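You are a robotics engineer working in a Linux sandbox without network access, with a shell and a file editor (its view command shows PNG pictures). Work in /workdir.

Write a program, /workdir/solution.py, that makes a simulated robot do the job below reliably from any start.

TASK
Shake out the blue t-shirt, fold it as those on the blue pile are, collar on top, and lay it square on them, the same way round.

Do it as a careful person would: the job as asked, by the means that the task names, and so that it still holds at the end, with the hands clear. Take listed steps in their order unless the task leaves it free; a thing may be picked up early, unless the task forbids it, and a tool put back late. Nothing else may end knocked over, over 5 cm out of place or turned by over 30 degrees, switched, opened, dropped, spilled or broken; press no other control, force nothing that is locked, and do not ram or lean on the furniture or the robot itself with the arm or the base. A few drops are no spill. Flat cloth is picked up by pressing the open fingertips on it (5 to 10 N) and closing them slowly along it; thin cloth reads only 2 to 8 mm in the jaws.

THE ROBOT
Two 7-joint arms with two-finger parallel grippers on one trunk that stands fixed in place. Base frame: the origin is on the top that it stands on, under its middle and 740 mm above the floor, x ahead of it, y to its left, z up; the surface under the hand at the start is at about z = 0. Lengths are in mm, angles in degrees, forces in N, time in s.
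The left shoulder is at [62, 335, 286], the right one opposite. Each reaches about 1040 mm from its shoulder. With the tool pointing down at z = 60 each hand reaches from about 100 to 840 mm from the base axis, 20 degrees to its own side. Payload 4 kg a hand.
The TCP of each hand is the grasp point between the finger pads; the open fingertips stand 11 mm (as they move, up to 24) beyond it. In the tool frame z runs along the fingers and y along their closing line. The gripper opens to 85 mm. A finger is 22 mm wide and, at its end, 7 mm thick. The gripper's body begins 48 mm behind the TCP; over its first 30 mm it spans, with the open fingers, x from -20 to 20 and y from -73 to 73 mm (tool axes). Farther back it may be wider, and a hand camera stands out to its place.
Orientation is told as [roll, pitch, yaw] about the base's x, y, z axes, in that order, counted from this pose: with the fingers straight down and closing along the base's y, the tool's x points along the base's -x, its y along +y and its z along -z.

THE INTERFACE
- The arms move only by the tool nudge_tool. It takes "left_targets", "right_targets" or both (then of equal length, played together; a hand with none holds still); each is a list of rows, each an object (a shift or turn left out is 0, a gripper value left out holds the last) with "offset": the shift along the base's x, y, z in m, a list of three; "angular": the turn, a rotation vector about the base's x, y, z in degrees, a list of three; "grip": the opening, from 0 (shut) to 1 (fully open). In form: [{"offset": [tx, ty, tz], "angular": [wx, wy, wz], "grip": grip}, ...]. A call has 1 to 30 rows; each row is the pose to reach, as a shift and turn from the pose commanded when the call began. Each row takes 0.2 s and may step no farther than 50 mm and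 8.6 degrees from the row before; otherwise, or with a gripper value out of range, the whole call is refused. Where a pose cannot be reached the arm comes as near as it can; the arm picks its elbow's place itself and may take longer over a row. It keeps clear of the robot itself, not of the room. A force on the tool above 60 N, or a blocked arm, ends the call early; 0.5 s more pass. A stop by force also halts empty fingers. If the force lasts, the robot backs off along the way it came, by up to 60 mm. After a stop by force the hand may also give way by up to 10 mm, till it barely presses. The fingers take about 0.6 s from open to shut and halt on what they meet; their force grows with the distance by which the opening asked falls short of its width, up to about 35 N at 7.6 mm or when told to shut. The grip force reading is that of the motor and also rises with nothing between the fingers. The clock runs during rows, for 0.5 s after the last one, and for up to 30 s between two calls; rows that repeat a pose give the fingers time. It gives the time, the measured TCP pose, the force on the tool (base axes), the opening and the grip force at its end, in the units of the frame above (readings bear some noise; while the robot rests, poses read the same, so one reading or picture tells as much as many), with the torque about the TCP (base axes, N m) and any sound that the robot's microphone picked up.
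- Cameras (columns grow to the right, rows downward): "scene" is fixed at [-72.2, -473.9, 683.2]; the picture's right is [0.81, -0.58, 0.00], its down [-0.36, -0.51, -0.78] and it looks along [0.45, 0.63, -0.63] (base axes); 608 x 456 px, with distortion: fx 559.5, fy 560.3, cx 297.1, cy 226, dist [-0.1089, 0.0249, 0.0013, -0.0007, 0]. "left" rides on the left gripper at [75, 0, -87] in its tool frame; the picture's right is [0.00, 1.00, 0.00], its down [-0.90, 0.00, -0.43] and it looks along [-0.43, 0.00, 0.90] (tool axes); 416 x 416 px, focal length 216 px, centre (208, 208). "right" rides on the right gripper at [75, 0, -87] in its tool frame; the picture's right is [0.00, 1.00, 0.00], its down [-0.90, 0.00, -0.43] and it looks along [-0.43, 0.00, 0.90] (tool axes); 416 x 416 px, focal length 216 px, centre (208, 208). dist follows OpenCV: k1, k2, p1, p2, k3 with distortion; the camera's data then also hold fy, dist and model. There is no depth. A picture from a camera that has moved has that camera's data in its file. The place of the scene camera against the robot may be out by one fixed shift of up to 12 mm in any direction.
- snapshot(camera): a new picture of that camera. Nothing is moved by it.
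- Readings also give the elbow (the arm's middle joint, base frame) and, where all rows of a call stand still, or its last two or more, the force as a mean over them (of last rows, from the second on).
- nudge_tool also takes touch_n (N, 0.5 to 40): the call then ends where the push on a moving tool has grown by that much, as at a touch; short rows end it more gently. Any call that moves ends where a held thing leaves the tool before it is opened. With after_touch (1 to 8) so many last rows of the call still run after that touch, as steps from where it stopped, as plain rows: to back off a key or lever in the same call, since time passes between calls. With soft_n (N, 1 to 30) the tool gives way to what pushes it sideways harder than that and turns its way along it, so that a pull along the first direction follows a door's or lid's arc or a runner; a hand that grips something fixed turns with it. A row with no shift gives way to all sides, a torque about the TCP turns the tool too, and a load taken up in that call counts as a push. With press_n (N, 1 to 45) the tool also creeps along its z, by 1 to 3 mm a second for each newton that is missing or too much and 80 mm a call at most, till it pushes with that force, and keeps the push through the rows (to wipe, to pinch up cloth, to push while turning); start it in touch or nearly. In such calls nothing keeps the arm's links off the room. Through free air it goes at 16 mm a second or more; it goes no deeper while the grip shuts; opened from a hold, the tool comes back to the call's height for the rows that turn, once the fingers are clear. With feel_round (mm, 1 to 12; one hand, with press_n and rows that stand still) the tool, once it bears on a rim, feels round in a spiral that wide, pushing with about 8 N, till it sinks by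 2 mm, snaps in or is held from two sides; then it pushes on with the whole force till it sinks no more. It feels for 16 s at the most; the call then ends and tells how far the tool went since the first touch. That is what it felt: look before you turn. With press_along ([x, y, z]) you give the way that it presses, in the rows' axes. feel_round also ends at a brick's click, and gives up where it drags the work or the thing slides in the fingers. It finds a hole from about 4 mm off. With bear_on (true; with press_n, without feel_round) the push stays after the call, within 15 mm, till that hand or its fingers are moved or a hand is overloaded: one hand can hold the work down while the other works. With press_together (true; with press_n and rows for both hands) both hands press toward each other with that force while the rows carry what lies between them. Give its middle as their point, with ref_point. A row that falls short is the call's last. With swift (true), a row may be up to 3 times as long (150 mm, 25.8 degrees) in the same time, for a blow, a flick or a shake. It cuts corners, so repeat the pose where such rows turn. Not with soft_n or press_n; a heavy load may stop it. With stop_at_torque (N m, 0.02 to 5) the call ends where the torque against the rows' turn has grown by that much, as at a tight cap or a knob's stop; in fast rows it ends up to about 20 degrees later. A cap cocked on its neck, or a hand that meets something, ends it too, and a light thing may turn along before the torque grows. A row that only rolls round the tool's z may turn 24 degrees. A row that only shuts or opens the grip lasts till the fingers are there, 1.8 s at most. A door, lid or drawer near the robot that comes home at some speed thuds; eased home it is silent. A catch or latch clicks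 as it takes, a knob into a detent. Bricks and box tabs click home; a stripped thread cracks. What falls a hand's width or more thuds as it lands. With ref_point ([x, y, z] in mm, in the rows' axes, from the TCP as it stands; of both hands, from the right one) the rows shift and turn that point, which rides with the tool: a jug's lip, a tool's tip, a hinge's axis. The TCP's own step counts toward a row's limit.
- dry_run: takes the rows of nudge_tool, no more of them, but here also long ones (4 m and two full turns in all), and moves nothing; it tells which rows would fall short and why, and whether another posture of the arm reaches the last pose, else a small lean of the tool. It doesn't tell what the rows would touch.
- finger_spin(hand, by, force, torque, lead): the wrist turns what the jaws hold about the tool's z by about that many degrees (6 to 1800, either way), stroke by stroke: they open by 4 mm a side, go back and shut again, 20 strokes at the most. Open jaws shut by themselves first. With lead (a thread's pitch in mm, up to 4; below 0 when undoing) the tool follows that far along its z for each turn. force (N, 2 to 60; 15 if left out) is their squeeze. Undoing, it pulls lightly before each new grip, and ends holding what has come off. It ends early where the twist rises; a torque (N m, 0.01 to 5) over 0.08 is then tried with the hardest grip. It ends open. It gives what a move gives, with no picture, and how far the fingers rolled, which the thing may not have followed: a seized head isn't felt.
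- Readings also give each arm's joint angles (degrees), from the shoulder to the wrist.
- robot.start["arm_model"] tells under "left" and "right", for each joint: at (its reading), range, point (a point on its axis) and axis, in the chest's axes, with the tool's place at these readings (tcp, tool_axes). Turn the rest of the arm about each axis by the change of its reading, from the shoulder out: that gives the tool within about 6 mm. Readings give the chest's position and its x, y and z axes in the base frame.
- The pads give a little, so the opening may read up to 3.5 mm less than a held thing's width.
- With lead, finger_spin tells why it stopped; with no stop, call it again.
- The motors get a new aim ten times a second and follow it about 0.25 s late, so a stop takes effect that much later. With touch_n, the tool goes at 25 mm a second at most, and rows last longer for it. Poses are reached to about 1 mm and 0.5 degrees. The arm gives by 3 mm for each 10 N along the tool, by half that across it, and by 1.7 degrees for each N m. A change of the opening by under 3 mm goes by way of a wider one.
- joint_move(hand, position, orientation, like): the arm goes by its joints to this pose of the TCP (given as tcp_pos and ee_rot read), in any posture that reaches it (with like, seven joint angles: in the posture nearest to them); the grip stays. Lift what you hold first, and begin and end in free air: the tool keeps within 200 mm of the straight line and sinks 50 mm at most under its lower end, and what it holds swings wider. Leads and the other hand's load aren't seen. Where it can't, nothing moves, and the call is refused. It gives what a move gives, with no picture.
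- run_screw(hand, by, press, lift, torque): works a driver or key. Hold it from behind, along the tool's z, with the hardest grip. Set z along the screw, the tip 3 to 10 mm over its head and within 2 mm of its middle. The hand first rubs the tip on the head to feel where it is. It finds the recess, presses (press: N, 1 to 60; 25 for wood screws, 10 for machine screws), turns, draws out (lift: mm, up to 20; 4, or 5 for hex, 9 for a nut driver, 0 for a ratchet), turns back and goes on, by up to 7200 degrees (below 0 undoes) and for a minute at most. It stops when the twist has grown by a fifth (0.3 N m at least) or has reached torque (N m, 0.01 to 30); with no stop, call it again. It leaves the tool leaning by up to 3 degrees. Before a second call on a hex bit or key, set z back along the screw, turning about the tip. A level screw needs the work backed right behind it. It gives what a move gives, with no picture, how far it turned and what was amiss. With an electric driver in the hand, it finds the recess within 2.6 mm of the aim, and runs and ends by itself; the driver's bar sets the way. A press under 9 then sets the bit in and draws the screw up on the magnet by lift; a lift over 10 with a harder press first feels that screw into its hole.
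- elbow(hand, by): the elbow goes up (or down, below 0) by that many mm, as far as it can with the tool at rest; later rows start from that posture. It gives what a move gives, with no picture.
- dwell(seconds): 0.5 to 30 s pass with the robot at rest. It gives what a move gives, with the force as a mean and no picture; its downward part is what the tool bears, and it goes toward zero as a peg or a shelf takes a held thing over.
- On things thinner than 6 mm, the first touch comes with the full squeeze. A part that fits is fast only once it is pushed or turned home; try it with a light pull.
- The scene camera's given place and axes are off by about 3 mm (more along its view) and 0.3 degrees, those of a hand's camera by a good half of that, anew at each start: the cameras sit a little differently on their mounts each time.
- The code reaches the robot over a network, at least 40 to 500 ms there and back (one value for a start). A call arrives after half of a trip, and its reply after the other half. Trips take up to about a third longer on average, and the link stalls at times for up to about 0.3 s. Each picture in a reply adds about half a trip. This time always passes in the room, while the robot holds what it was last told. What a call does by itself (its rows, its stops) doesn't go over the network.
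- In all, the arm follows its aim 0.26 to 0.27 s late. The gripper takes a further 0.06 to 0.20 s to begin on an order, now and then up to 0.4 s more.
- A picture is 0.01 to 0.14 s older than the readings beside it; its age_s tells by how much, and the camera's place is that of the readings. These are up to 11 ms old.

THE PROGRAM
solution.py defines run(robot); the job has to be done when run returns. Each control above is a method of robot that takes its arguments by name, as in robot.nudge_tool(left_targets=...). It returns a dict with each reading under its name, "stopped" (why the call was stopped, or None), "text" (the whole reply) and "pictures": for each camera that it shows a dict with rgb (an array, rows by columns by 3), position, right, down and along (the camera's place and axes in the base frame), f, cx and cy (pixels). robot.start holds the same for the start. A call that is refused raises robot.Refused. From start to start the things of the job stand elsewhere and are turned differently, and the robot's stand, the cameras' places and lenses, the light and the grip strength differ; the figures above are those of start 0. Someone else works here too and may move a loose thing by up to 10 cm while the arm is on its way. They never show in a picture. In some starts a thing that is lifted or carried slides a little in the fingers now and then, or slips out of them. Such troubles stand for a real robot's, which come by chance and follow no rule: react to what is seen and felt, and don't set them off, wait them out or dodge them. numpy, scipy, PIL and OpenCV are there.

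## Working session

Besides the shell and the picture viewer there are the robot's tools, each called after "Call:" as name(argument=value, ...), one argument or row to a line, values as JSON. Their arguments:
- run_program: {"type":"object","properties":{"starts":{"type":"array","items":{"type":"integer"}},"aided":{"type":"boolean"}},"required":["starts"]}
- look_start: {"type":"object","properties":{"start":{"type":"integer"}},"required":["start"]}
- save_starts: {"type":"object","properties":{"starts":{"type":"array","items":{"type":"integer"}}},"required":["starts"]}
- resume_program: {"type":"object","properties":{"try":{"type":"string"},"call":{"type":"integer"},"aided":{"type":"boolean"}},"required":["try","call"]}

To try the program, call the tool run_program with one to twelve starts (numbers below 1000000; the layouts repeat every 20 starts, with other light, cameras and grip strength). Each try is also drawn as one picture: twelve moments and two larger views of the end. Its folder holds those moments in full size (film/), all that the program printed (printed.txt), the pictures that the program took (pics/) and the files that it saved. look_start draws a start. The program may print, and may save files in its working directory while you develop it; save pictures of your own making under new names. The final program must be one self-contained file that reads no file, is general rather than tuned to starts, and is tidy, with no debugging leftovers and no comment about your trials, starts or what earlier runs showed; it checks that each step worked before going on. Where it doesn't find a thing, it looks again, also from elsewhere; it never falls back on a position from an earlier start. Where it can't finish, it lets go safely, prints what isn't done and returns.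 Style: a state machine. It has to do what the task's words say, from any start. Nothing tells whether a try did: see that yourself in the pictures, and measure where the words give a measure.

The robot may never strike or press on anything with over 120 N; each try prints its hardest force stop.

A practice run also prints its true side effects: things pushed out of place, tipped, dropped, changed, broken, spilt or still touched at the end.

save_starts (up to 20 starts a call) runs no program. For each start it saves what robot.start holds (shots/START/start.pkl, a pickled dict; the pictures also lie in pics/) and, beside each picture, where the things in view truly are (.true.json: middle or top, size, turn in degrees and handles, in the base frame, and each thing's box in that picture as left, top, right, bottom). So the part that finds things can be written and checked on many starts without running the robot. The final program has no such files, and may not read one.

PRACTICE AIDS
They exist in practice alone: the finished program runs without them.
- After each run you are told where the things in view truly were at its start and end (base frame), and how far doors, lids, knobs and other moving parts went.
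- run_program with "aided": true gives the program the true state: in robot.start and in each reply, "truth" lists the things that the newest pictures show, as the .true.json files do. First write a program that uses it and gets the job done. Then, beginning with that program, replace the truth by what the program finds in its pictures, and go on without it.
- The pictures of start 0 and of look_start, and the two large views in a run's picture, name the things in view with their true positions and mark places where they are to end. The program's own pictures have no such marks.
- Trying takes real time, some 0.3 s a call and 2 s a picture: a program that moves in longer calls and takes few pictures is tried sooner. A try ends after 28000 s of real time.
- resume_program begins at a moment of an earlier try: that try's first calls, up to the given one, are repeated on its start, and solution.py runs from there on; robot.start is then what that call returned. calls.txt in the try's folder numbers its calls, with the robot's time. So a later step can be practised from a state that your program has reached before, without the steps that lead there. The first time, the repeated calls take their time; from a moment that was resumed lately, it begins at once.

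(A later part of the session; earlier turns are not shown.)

View /tmp/a.jpg

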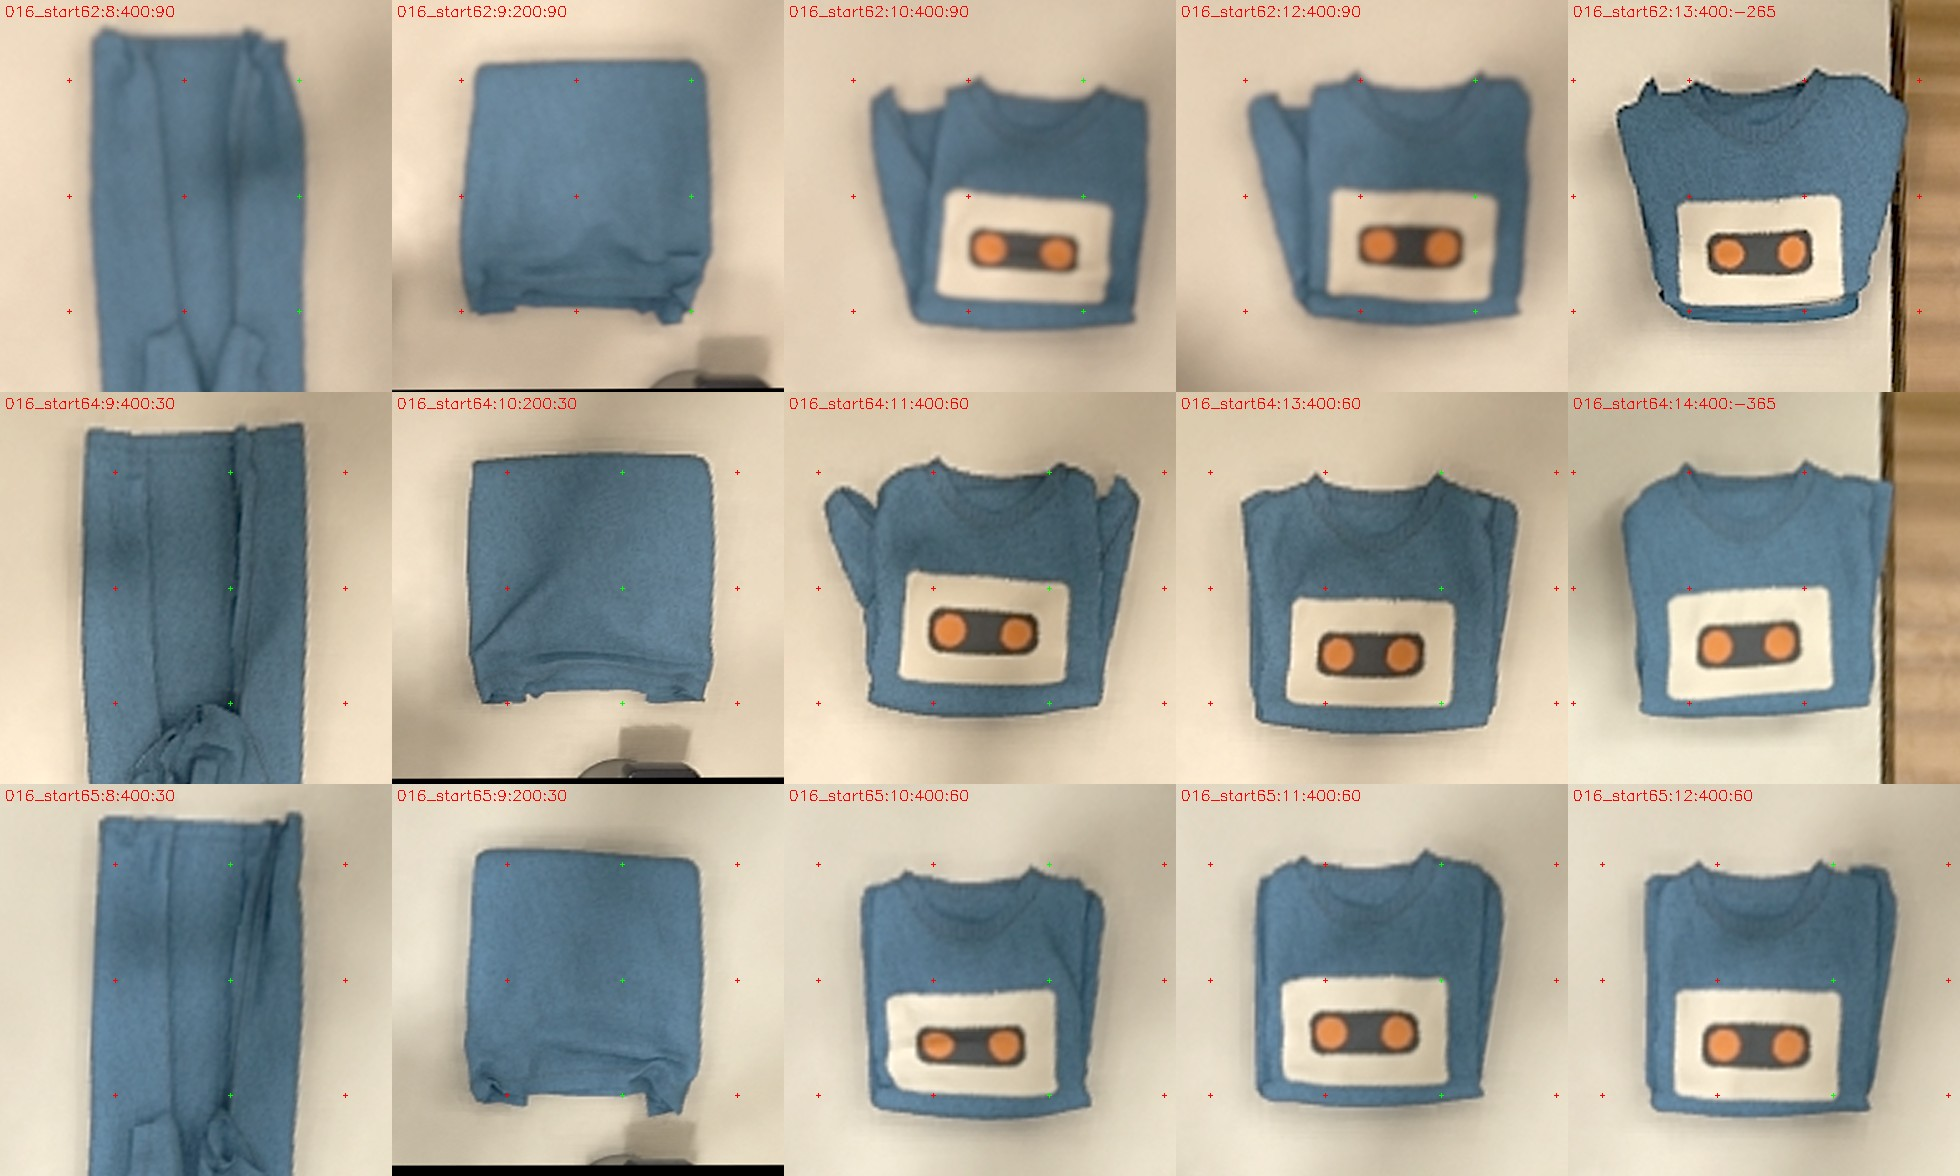

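```bash
cd /workdir; cat dev/tile.py; for k in 62 65; do ls runs/016_start$k/pics | grep png | tail -n +14 | head -28| tr '\n' ' '; echo; done; P=runs/016_start64/pics; python dev/tile.py /tmp/a.jpg 4 440 $P/{134_scene,135_left,136_right,138_scene,139_left,140_right,142_left,143_right,160_scene,161_left,162_right,164_left}.png
```

```text
import sys,cv2,numpy as np
out,cols,h=sys.argv[1],int(sys.argv[2]),int(sys.argv[3]); ims=[]
for a in sys.argv[4:]:
    im=cv2.imread(a).astype('f4'); g=215/max(60,np.percentile(im.max(2),85)); im=np.clip(255*(im*g/255)**.75,0,255).astype('u1')
    im=cv2.resize(im,(int(im.shape[1]*h/im.shape[0]),h),interpolation=cv2.INTER_CUBIC); cv2.putText(im,a.replace('runs/','').replace('pics/','')[:-4],(4,16),0,.5,(0,0,255),1); ims.append(im)
rows=[np.hstack(ims[i:i+cols]) for i in range(0,len(ims),cols)]; w=max(r.shape[1] for r in rows)
cv2.imwrite(out,np.vstack([np.pad(r,((0,0),(0,w-r.shape[1]),(0,0))) for r in rows]))
084_left.png 085_right.png 093_left.png 094_right.png 099_scene.png 102_scene.png 104_scene.png 108_left.png 109_right.png 114_scene.png 115_left.png 116_right.png 118_scene.png 119_left.png 120_right.png 122_left.png 123_right.png 128_left.png 129_right.png 145_left.png 146_right.png 156_scene.png 157_left.png 158_right.png 160_scene.png 161_left.png 162_right.png 164_left.png 
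087_left.png 088_right.png 098_left.png 099_right.png 104_scene.png 107_scene.png 109_scene.png 113_left.png 114_right.png 122_scene.png 123_left.png 124_right.png 126_scene.png 127_left.png 128_right.png 130_left.png 131_right.png 136_left.png 137_right.png 141_scene.png 142_left.png 143_right.png 145_scene.png 146_left.png 147_right.png 149_left.png 150_right.png 155_left.png 
```

View /tmp/a.jpg

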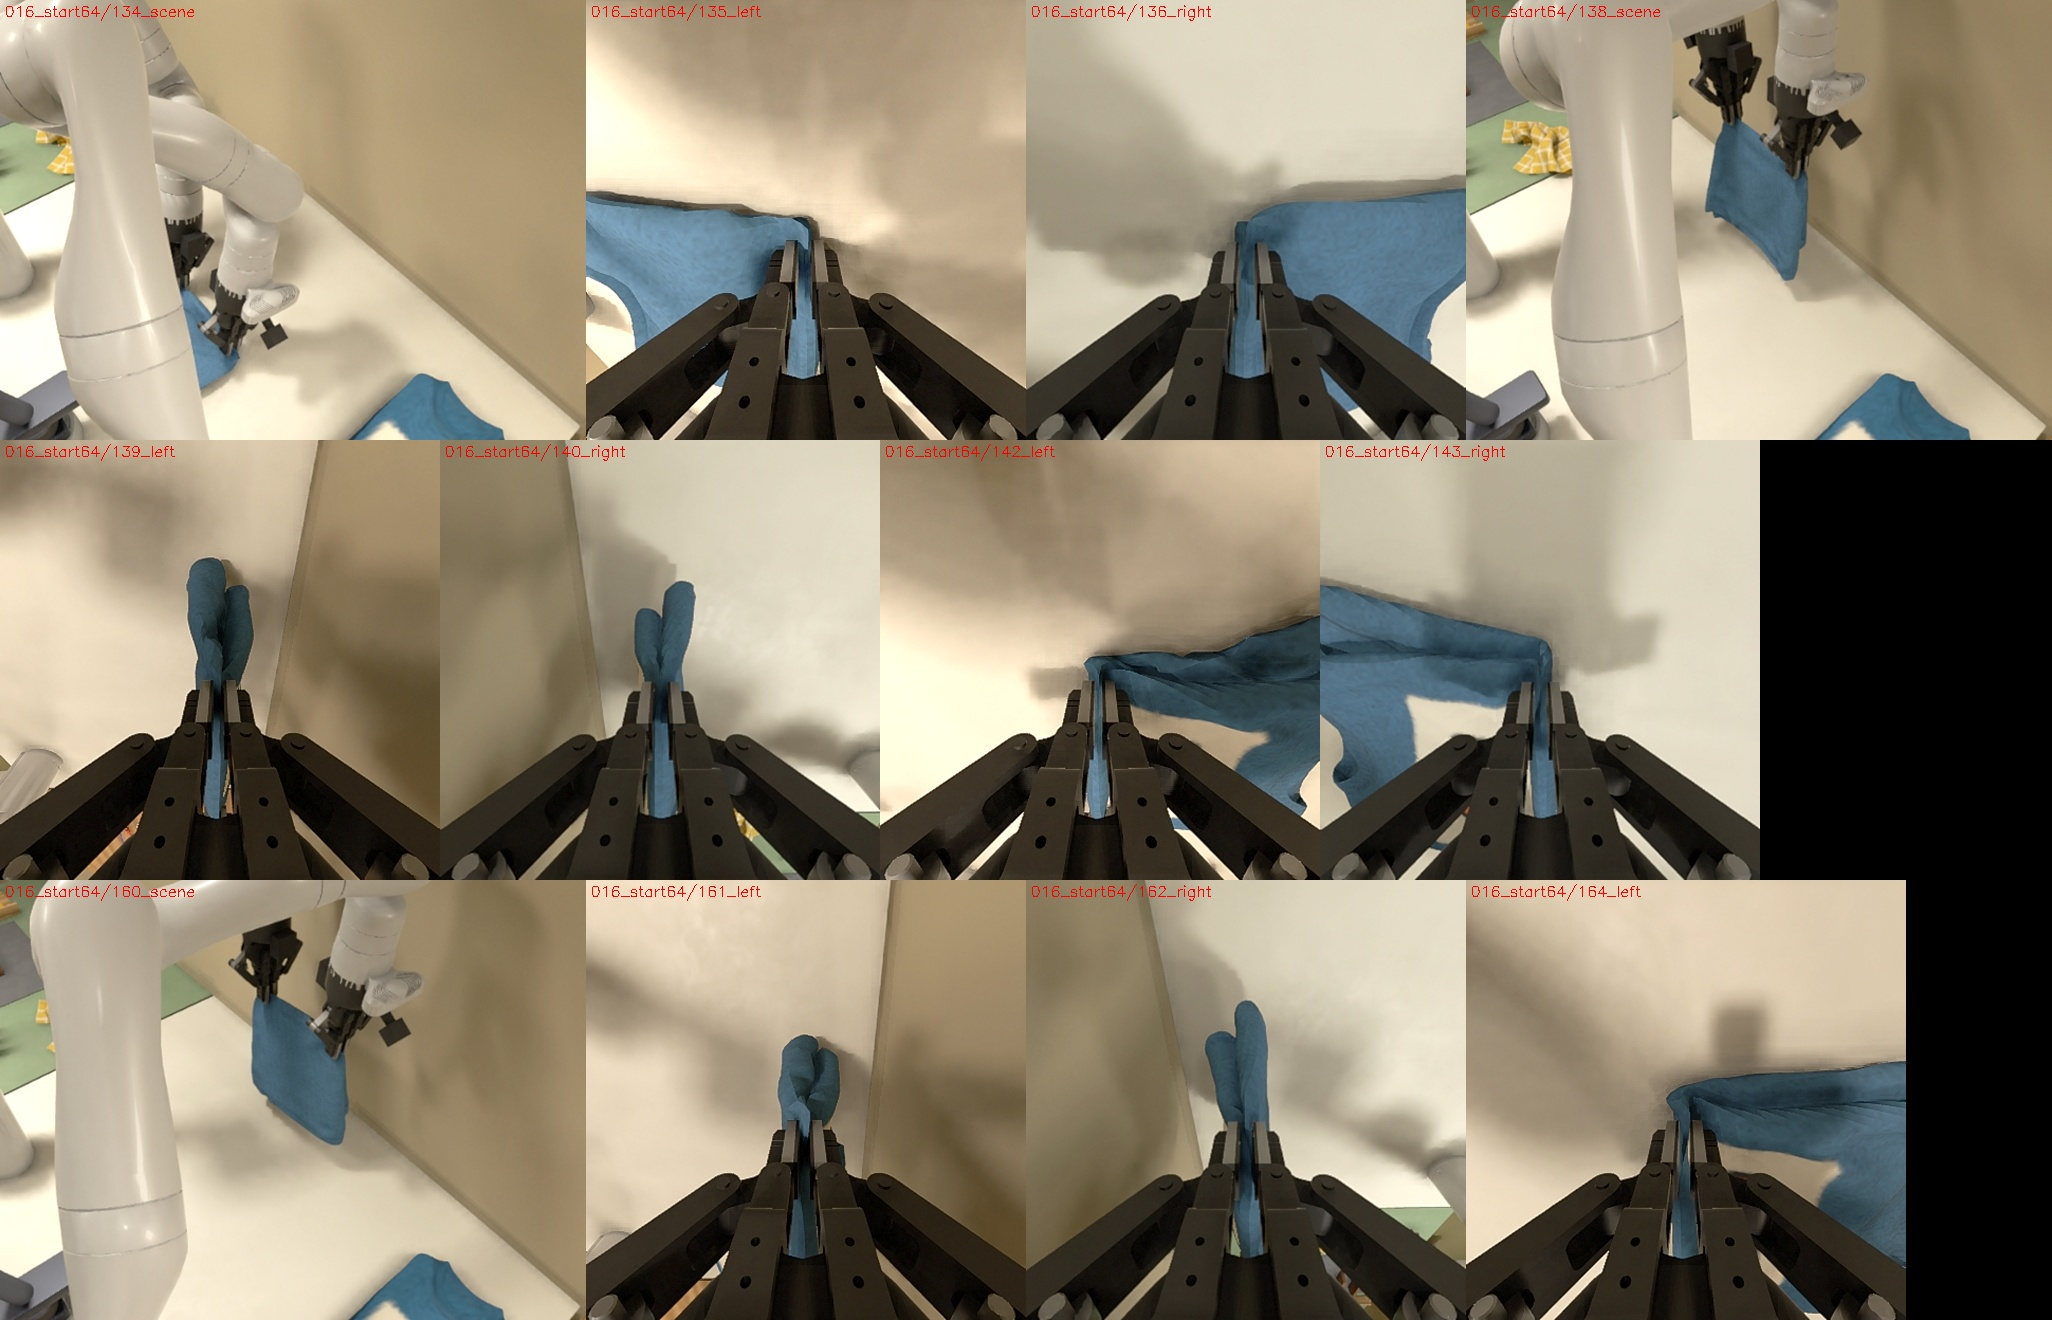

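```bash
cd /workdir; for k in 62 65; do echo "--- $k"; grep -A8 "== fold_in_half" runs/016_start$k/log.txt | cut -c1-235;  grep -A10 "== place" runs/016_start$k/log.txt | cut -c1-470; done; grep -B3 -A3 "arm was blocked" runs/016_start6[25]/log.txt | cut -c1-420 | head -24; P=runs/016_start62/pics; Q=runs/016_start65/pics; python dev/tile.py /tmp/a.jpg 5 380 $P/{115_left,116_right,118_scene,119_left,120_right}.png $Q/{123_left,124_right,126_scene,127_left,128_right}.png $P/{099,102,104}_scene.png  $Q/{107,109}_scene.png
```

```text
--- 62
== fold_in_half
PINCH cost 139.4 {'left': [535.0, 165.0, 8.0, 1.0, 11.0, 315.0], 'right': [527.0, 27.0, 8.0, 1.0, -11.0, -315.0]}
71 [fold_in_half] nudge23 t=204.7 w=5 c=0.8 | L 416 172 309 r 5 2 157 F 1 -1 1 o=37.5 q -17 16 -47 94 6 73 -8 | R 411 -74 308 r -5 2 -158 F -0 1 -0 o=38.0 q 30 16 -3 88 -4 74 -10
72 [fold_in_half] nudge26 t=210.6 w=7 c=0.0 | L 535 170 34 r -8 -7 -44 F 0 -1 -0 o=37.5 q 8 45 -7 97 -10 37 -140 | R 529 20 37 r 8 -7 45 F 0 -0 -0 o=38.0 q 44 52 23 83 -37 49 -140
73 [fold_in_half] nudge15P t=214.2 w=43 c=0.0 | L 523 157 28 r -8 -7 -44 F 1 -0 6 o=3.6 q 10 45 -6 99 -11 35 -141 | R 517 34 29 r 8 -8 45 F 2 -2 7 o=6.4 q 46 52 23 84 -38 47 -141
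75 [fold_in_half] nudge4 t=215.9 w=18 c=0.0 | L 502 156 100 r -6 -7 -49 F -0 -1 0 o=3.6 q 12 35 -6 101 -10 42 -140 | R 494 36 98 r 7 -7 49 F 0 0 0 o=6.2 q 50 45 25 85 -33 53 -143
76 [fold_in_half] nudge2T t=217.2 w=15 c=0.0 | L 504 169 106 r -0 -0 -49 F -1 -1 0 o=3.6 q 21 35 2 98 -2 47 -149 | R 497 19 101 r 7 -8 49 F -0 0 0 o=6.4 q 49 43 25 87 -33 52 -140
78 [fold_in_half] nudge21 t=222.3 w=61 c=0.1 | L 126 158 49 r -14 14 -136 F 1 -1 -0 o=3.6 q 58 34 -25 136 29 37 -153 | R 144 15 50 r -0 -28 136 F 0 -0 -0 o=3.8 q 27 41 -35 132 -39 9 -59
80 [fold_in_half] nudge11 t=225.4 w=29 c=0.0 | L 125 155 180 r -14 14 -136 F -0 0 0 o=29.9 q 47 13 -34 126 11 64 -134 | R 142 16 178 r -1 -28 136 F 0 -0 -0 o=29.9 q 31 16 -26 126 -34 39 -74
== place
NOTE carry {'bite': 28, 'jaws': 46, 'tilt': 20, 'sweep': True, 'mig': 5} folds [315. 316.] total 203
PINCH cost 114.2 {'left': [310.0, 168.0, 12.0, 20.0, 7.0, 270.0], 'right': [310.0, 22.0, 12.0, 20.0, -7.0, -270.0]}
85 [place] nudge23 t=239.7 w=5 c=0.8 | L 308 173 280 r 8 -10 159 F 0 1 1 o=46.4 q 23 7 0 106 -9 77 0 | R 308 -61 280 r -8 -10 -158 F -0 0 1 o=46.5 q 28 15 -13 96 -8 76 -17
86 [place] nudge19 t=244.1 w=8 c=0.0 | L 318 171 38 r -20 -7 -89 F -0 0 -0 o=46.4 q 27 39 12 119 -29 45 -82 | R 319 23 38 r 20 -7 89 F 0 -1 -0 o=46.5 q 43 45 4 99 -28 50 -109
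87 [place] nudge15P t=247.8 w=54 c=0.0 | L 296 171 28 r -20 -7 -88 F 2 -0 7 o=8.4 q 27 38 11 124 -31 40 -80 | R 298 23 30 r 20 -7 89 F 1 -1 6 o=7.1 q 45 45 3 103 -29 47 -109
WAY [{'left': [197.0, 168.0, 250.0, 10.0, 10.0, 270.0], 'right': [197.0, 22.0, 250.0, 10.0, 0.0, -270.0]}, {'left': [522.0, 133.0, 201.0, 0.0, 10.0, 270.0], 'right': [522.0, -13.0, 201.0, 0.0, 0.0, -270.0]}, {'left': [441.0, 133.0, 153.0, 0.0, 10.0, 270.0], 'right': [441.0, -13.0, 153.0, 0.0, 0.0, -270.0]}, {'left': [320.0, 133.0, 28.0, 0.0, 10.0, 270.0], 'right': [320.0, -13.0, 28.0, 0.0, 0.0, -270.0]}]
91 [place] nudge21 t=254.1 w=78 c=0.0 | L 520 137 270 r -0 -10 -90 F 0 -1 0 o=7.5 q 29 26 19 82 -19 73 -96 | R 519 -14 269 r 0 -0 90 F -0 1 0 o=7.0 q 44 36 20 63 -12 82 -116
95 [place] nudge20 t=259.3 w=70 c=0.0 | L 312 137 41 r 0 -10 -90 F 0 -1 1 o=7.5 q 28 30 -1 136 -40 12 -81 | R 307 -12 41 r -10 0 90 F -0 0 1 o=7.0 q 75 36 22 121 -13 20 -135
98 [place] nudge10 t=263.2 w=34 c=0.0 | L 311 142 180 r 0 -10 -90 F 0 0 0 o=29.7 q 44 8 18 126 -16 43 -105 | R 301 -14 182 r -10 -0 90 F -1 0 0 o=29.6 q 86 19 34 113 -3 45 -142
99 [place] nudge23 t=268.5 w=5 c=0.0 | L 302 164 356 r 1 4 111 F 0 -0 -0 o=85.5 q 43 -5 12 102 -2 80 38 | R 297 -107 356 r 4 2 -111 F -0 -0 -0 o=84.8 q 64 -1 18 98 3 79 23
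--- 65
== fold_in_half
PINCH cost 134.3 {'left': [534.0, 99.0, 8.0, 1.0, 11.0, 313.0], 'right': [532.0, -48.0, 8.0, 0.0, -11.0, -317.0]}
76 [fold_in_half] nudge23 t=235.3 w=6 c=0.8 | L 415 138 310 r 5 2 156 F -1 -0 -0 o=38.6 q 1 14 -30 92 2 73 -7 | R 413 -113 309 r -5 2 -159 F -1 -0 -1 o=37.9 q 44 13 21 92 -10 74 -0
77 [fold_in_half] nudge26 t=241.4 w=8 c=0.0 | L 534 104 38 r -8 -7 -47 F 1 0 -0 o=38.6 q 21 46 3 93 -19 41 -137 | R 532 -53 37 r 8 -7 43 F 0 1 0 o=37.9 q 49 53 41 91 -54 55 -122
78 [fold_in_half] nudge15P t=245.2 w=48 c=0.0 | L 521 93 28 r -8 -7 -47 F 0 1 6 o=3.4 q 23 46 3 95 -20 38 -138 | R 521 -38 29 r 8 -7 42 F 1 -1 6 o=3.5 q 50 53 40 92 -55 53 -122
80 [fold_in_half] nudge4 t=247.4 w=24 c=0.0 | L 500 90 99 r -6 -8 -51 F 0 0 -0 o=3.4 q 26 37 4 97 -18 44 -138 | R 498 -37 101 r 7 -7 46 F -0 -1 -0 o=3.5 q 55 45 44 94 -48 58 -125
81 [fold_in_half] nudge2T t=249.4 w=22 c=0.0 | L 502 106 102 r -6 -8 -51 F -1 -2 -1 o=3.4 q 24 36 4 98 -18 44 -136 | R 500 -52 104 r 7 -7 47 F -0 2 0 o=3.5 q 54 44 44 95 -47 57 -123 STOP stopped in row 2 (right hand): the force on the 
83 [fold_in_half] nudge21 t=255.1 w=68 c=0.1 | L 139 114 51 r -14 -14 -136 F 1 0 -0 o=3.4 q 33 33 -21 136 -10 26 -86 | R 128 -31 50 r 8 -6 132 F 0 -0 0 o=3.3 q 80 31 16 129 -36 30 -81
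85 [fold_in_half] nudge11 t=258.6 w=32 c=0.0 | L 143 115 182 r -13 -14 -136 F 1 -0 0 o=30.6 q 27 11 -25 127 -13 56 -86 | R 128 -32 181 r 7 -7 132 F -0 1 -0 o=30.1 q 89 12 26 121 -18 54 -100
== place
NOTE carry {'bite': 28, 'jaws': 46, 'tilt': 20, 'sweep': True, 'mig': 5} folds [308. 307.] total 197
PINCH cost 122.4 {'left': [307.0, 105.0, 12.0, 20.0, 6.0, 268.0], 'right': [301.0, -38.0, 12.0, 20.0, -8.0, -272.0]}
92 [place] nudge23 t=280.1 w=6 c=0.8 | L 305 136 286 r 9 -9 153 F -0 -0 -0 o=45.9 q 20 9 -10 103 -8 77 -2 | R 279 -131 262 r -9 -9 -156 F 0 1 0 o=46.3 q 13 8 -21 109 -8 71 -8
93 [place] nudge20 t=285.8 w=18 c=0.0 | L 315 109 39 r -20 -6 -91 F 0 -0 -0 o=45.9 q 31 40 6 114 -25 46 -93 | R 308 -41 39 r 20 -7 87 F -0 -0 -0 o=46.3 q 32 42 -4 109 -22 43 -109
94 [place] nudge15P t=289.6 w=53 c=0.0 | L 294 110 30 r -20 -7 -91 F 2 -1 8 o=8.5 q 32 40 4 118 -27 41 -93 | R 286 -38 29 r 20 -7 87 F 3 1 9 o=6.8 q 34 42 -5 113 -24 39 -109
WAY [{'left': [194.0, 110.0, 244.0, 10.0, 0.0, 268.0], 'right': [188.0, -34.0, 244.0, 0.0, -10.0, -272.0]}, {'left': [519.0, 132.0, 196.0, 0.0, 0.0, 270.0], 'right': [519.0, -12.0, 196.0, 0.0, -10.0, -270.0]}, {'left': [441.0, 132.0, 149.0, 0.0, 0.0, 270.0], 'right': [441.0, -12.0, 149.0, -10.0, -10.0, -270.0]}, {'left': [323.0, 132.0, 28.0, 0.0, 0.0, 270.0], 'right': [323.0, -12.0, 28.0, -10.0, -10.0, -270.0]}]
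98 [place] nudge21 t=296.4 w=82 c=0.0 | L 518 132 264 r -0 0 -90 F -0 -0 -1 o=8.1 q 33 28 16 78 -7 76 -107 | R 518 -18 264 r 0 -10 90 F 0 0 -0 o=6.3 q 34 32 9 72 -14 72 -113
102 [place] nudge19 t=302.6 w=77 c=0.0 | L 316 132 41 r 0 -0 -90 F 0 -0 4 o=8.1 q 44 31 9 130 -14 20 -113 | R 309 -14 40 r -10 -10 91 F 0 0 0 o=6.3 q 57 33 5 129 -16 5 -126
105 [place] nudge10 t=306.7 w=34 c=0.0 | L 312 132 180 r 0 0 -90 F 1 0 0 o=29.7 q 52 12 17 120 -4 49 -123 | R 302 -22 181 r -10 -10 91 F 0 0 -0 o=29.9 q 71 12 22 122 -6 33 -135
106 [place] nudge23 t=312.3 w=4 c=0.0 | L 303 158 356 r 0 -0 111 F -0 -0 -1 o=85.0 q 43 -2 8 99 0 83 34 | R 298 -112 355 r 2 5 -111 F 0 0 -0 o=85.2 q 56 -3 14 101 0 76 27
runs/016_start62/log.txt-PINCH cost 87.4 {'left': [305.0, 138.0, 12.0, -24.0, -7.0, 270.0], 'right': [303.0, -22.0, 12.0, -24.0, -7.0, -270.0]}
runs/016_start62/log.txt-105 [place] nudge23 t=283.4 w=7 c=0.8 | L 296 152 281 r -8 12 158 F -1 -0 0 o=44.3 q 45 -4 -6 118 14 61 -36 | R 272 -118 258 r 2 15 -159 F -0 -0 0 o=44.4 q -32 -19 -65 122 -16 52 -5
runs/016_start62/log.txt-106 [place] nudge19 t=293.2 w=19 c=0.0 | L 295 136 38 r 24 7 -89 F 0 -0 -0 o=44.3 q 93 39 40 143 16 -1 -166 | R 294 -24 40 r -24 -7 91 F -0 -0 0 o=44.4 q 91 38 32 137 -8 -6 -150
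runs/016_start62/log.txt:107 [place] nudge15P t=296.4 w=38 c=0.0 | L 299 129 32 r 24 5 -89 F 1 -0 1 o=6.5 q 92 41 39 143 15 -4 -166 | R 298 -18 31 r -24 -8 92 F -0 0 2 o=7.1 q 89 39 29 137 -8 -10 -150 STOP stopped in row 14 (left hand): the arm was blocked (forearm on the other arm); the commanded pose is now the measured one
runs/016_start62/log.txt-   !! the left forearm leant on something, up to 68 N
runs/016_start62/log.txt-   !! hardest press of base, trunk or arm so far: 68 N
runs/016_start62/log.txt-   !! stops so far: 1
runs/016_start62/log.txt:MISHAP in pinch stopped in row 14 (left hand): the arm was blocked (forearm on the other arm); the commanded pose is now the measured one
runs/016_start62/log.txt:MISHAP carry stopped in row 14 (left hand): the arm was blocked (forearm on the other arm); the commanded pose is now the measured one
runs/016_start62/log.txt-108 [place] nudge1 t=297.3 w=13 c=0.0 | L 299 129 31 r 24 6 -89 F 0 -1 2 o=6.5 q 92 41 39 143 15 -4 -166 | R 298 -18 31 r -24 -8 92 F 1 1 2 o=7.1 q 89 39 29 137 -8 -10 -150
runs/016_start62/log.txt-   !! hardest press of base, trunk or arm so far: 68 N
runs/016_start62/log.txt-   !! stops so far: 1
--
runs/016_start65/log.txt-PINCH cost 138.8 {'left': [301.0, 138.0, 12.0, -24.0, -14.0, 270.0], 'right': [303.0, -16.0, 12.0, -24.0, -14.0, -270.0]}
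runs/016_start65/log.txt-148 [place] nudge22 t=411.1 w=5 c=0.8 | L 294 151 290 r -14 8 151 F -0 -0 -1 o=43.9 q -48 -24 -74 113 -10 66 4 | R 294 -89 289 r -1 16 -153 F -1 0 0 o=44.3 q 28 -4 -20 116 4 53 -23
runs/016_start65/log.txt-149 [place] nudge20 t=420.5 w=8 c=0.0 | L 290 134 36 r 25 14 -87 F -0 0 -0 o=43.9 q 98 43 41 138 9 10 -164 | R 293 -22 39 r -25 -14 93 F 0 1 -0 o=44.3 q 87 38 30 143 5 -21 -162
runs/016_start65/log.txt:150 [place] nudge15P t=422.8 w=14 c=0.0 | L 289 130 32 r 24 13 -87 F -0 -0 2 o=43.9 q 97 43 40 138 9 10 -163 | R 293 -11 37 r -25 -16 93 F 0 0 2 o=44.3 q 86 39 28 143 4 -24 -162 STOP stopped in row 8 (right hand): the arm was blocked (forearm on the other arm); the commanded pose is now the measured one
runs/016_start65/log.txt-   !! the left upper arm leant on something, up to 66 N
runs/016_start65/log.txt-   !! hardest press of base, trunk or arm so far: 68 N
runs/016_start65/log.txt-   !! stops so far: 1
runs/016_start65/log.txt:MISHAP in pinch stopped in row 8 (right hand): the arm was blocked (forearm on the other arm); the commanded pose is now the measured one
runs/016_start65/log.txt:MISHAP carry stopped in row 8 (right hand): the arm was blocked (forearm on the other arm); the commanded pose is now the measured one
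runs/016_start65/log.txt-151 [place] nudge1 t=423.9 w=7 c=0.0 | L 289 130 33 r 24 13 -87 F 1 0 3 o=43.9 q 97 43 40 138 9 10 -163 | R 292 -12 38 r -25 -16 93 F -0 0 1 o=44.3 q 86 39 28 143 4 -24 -162
runs/016_start65/log.txt-   !! the left upper arm leant on something, up to 19 N
```

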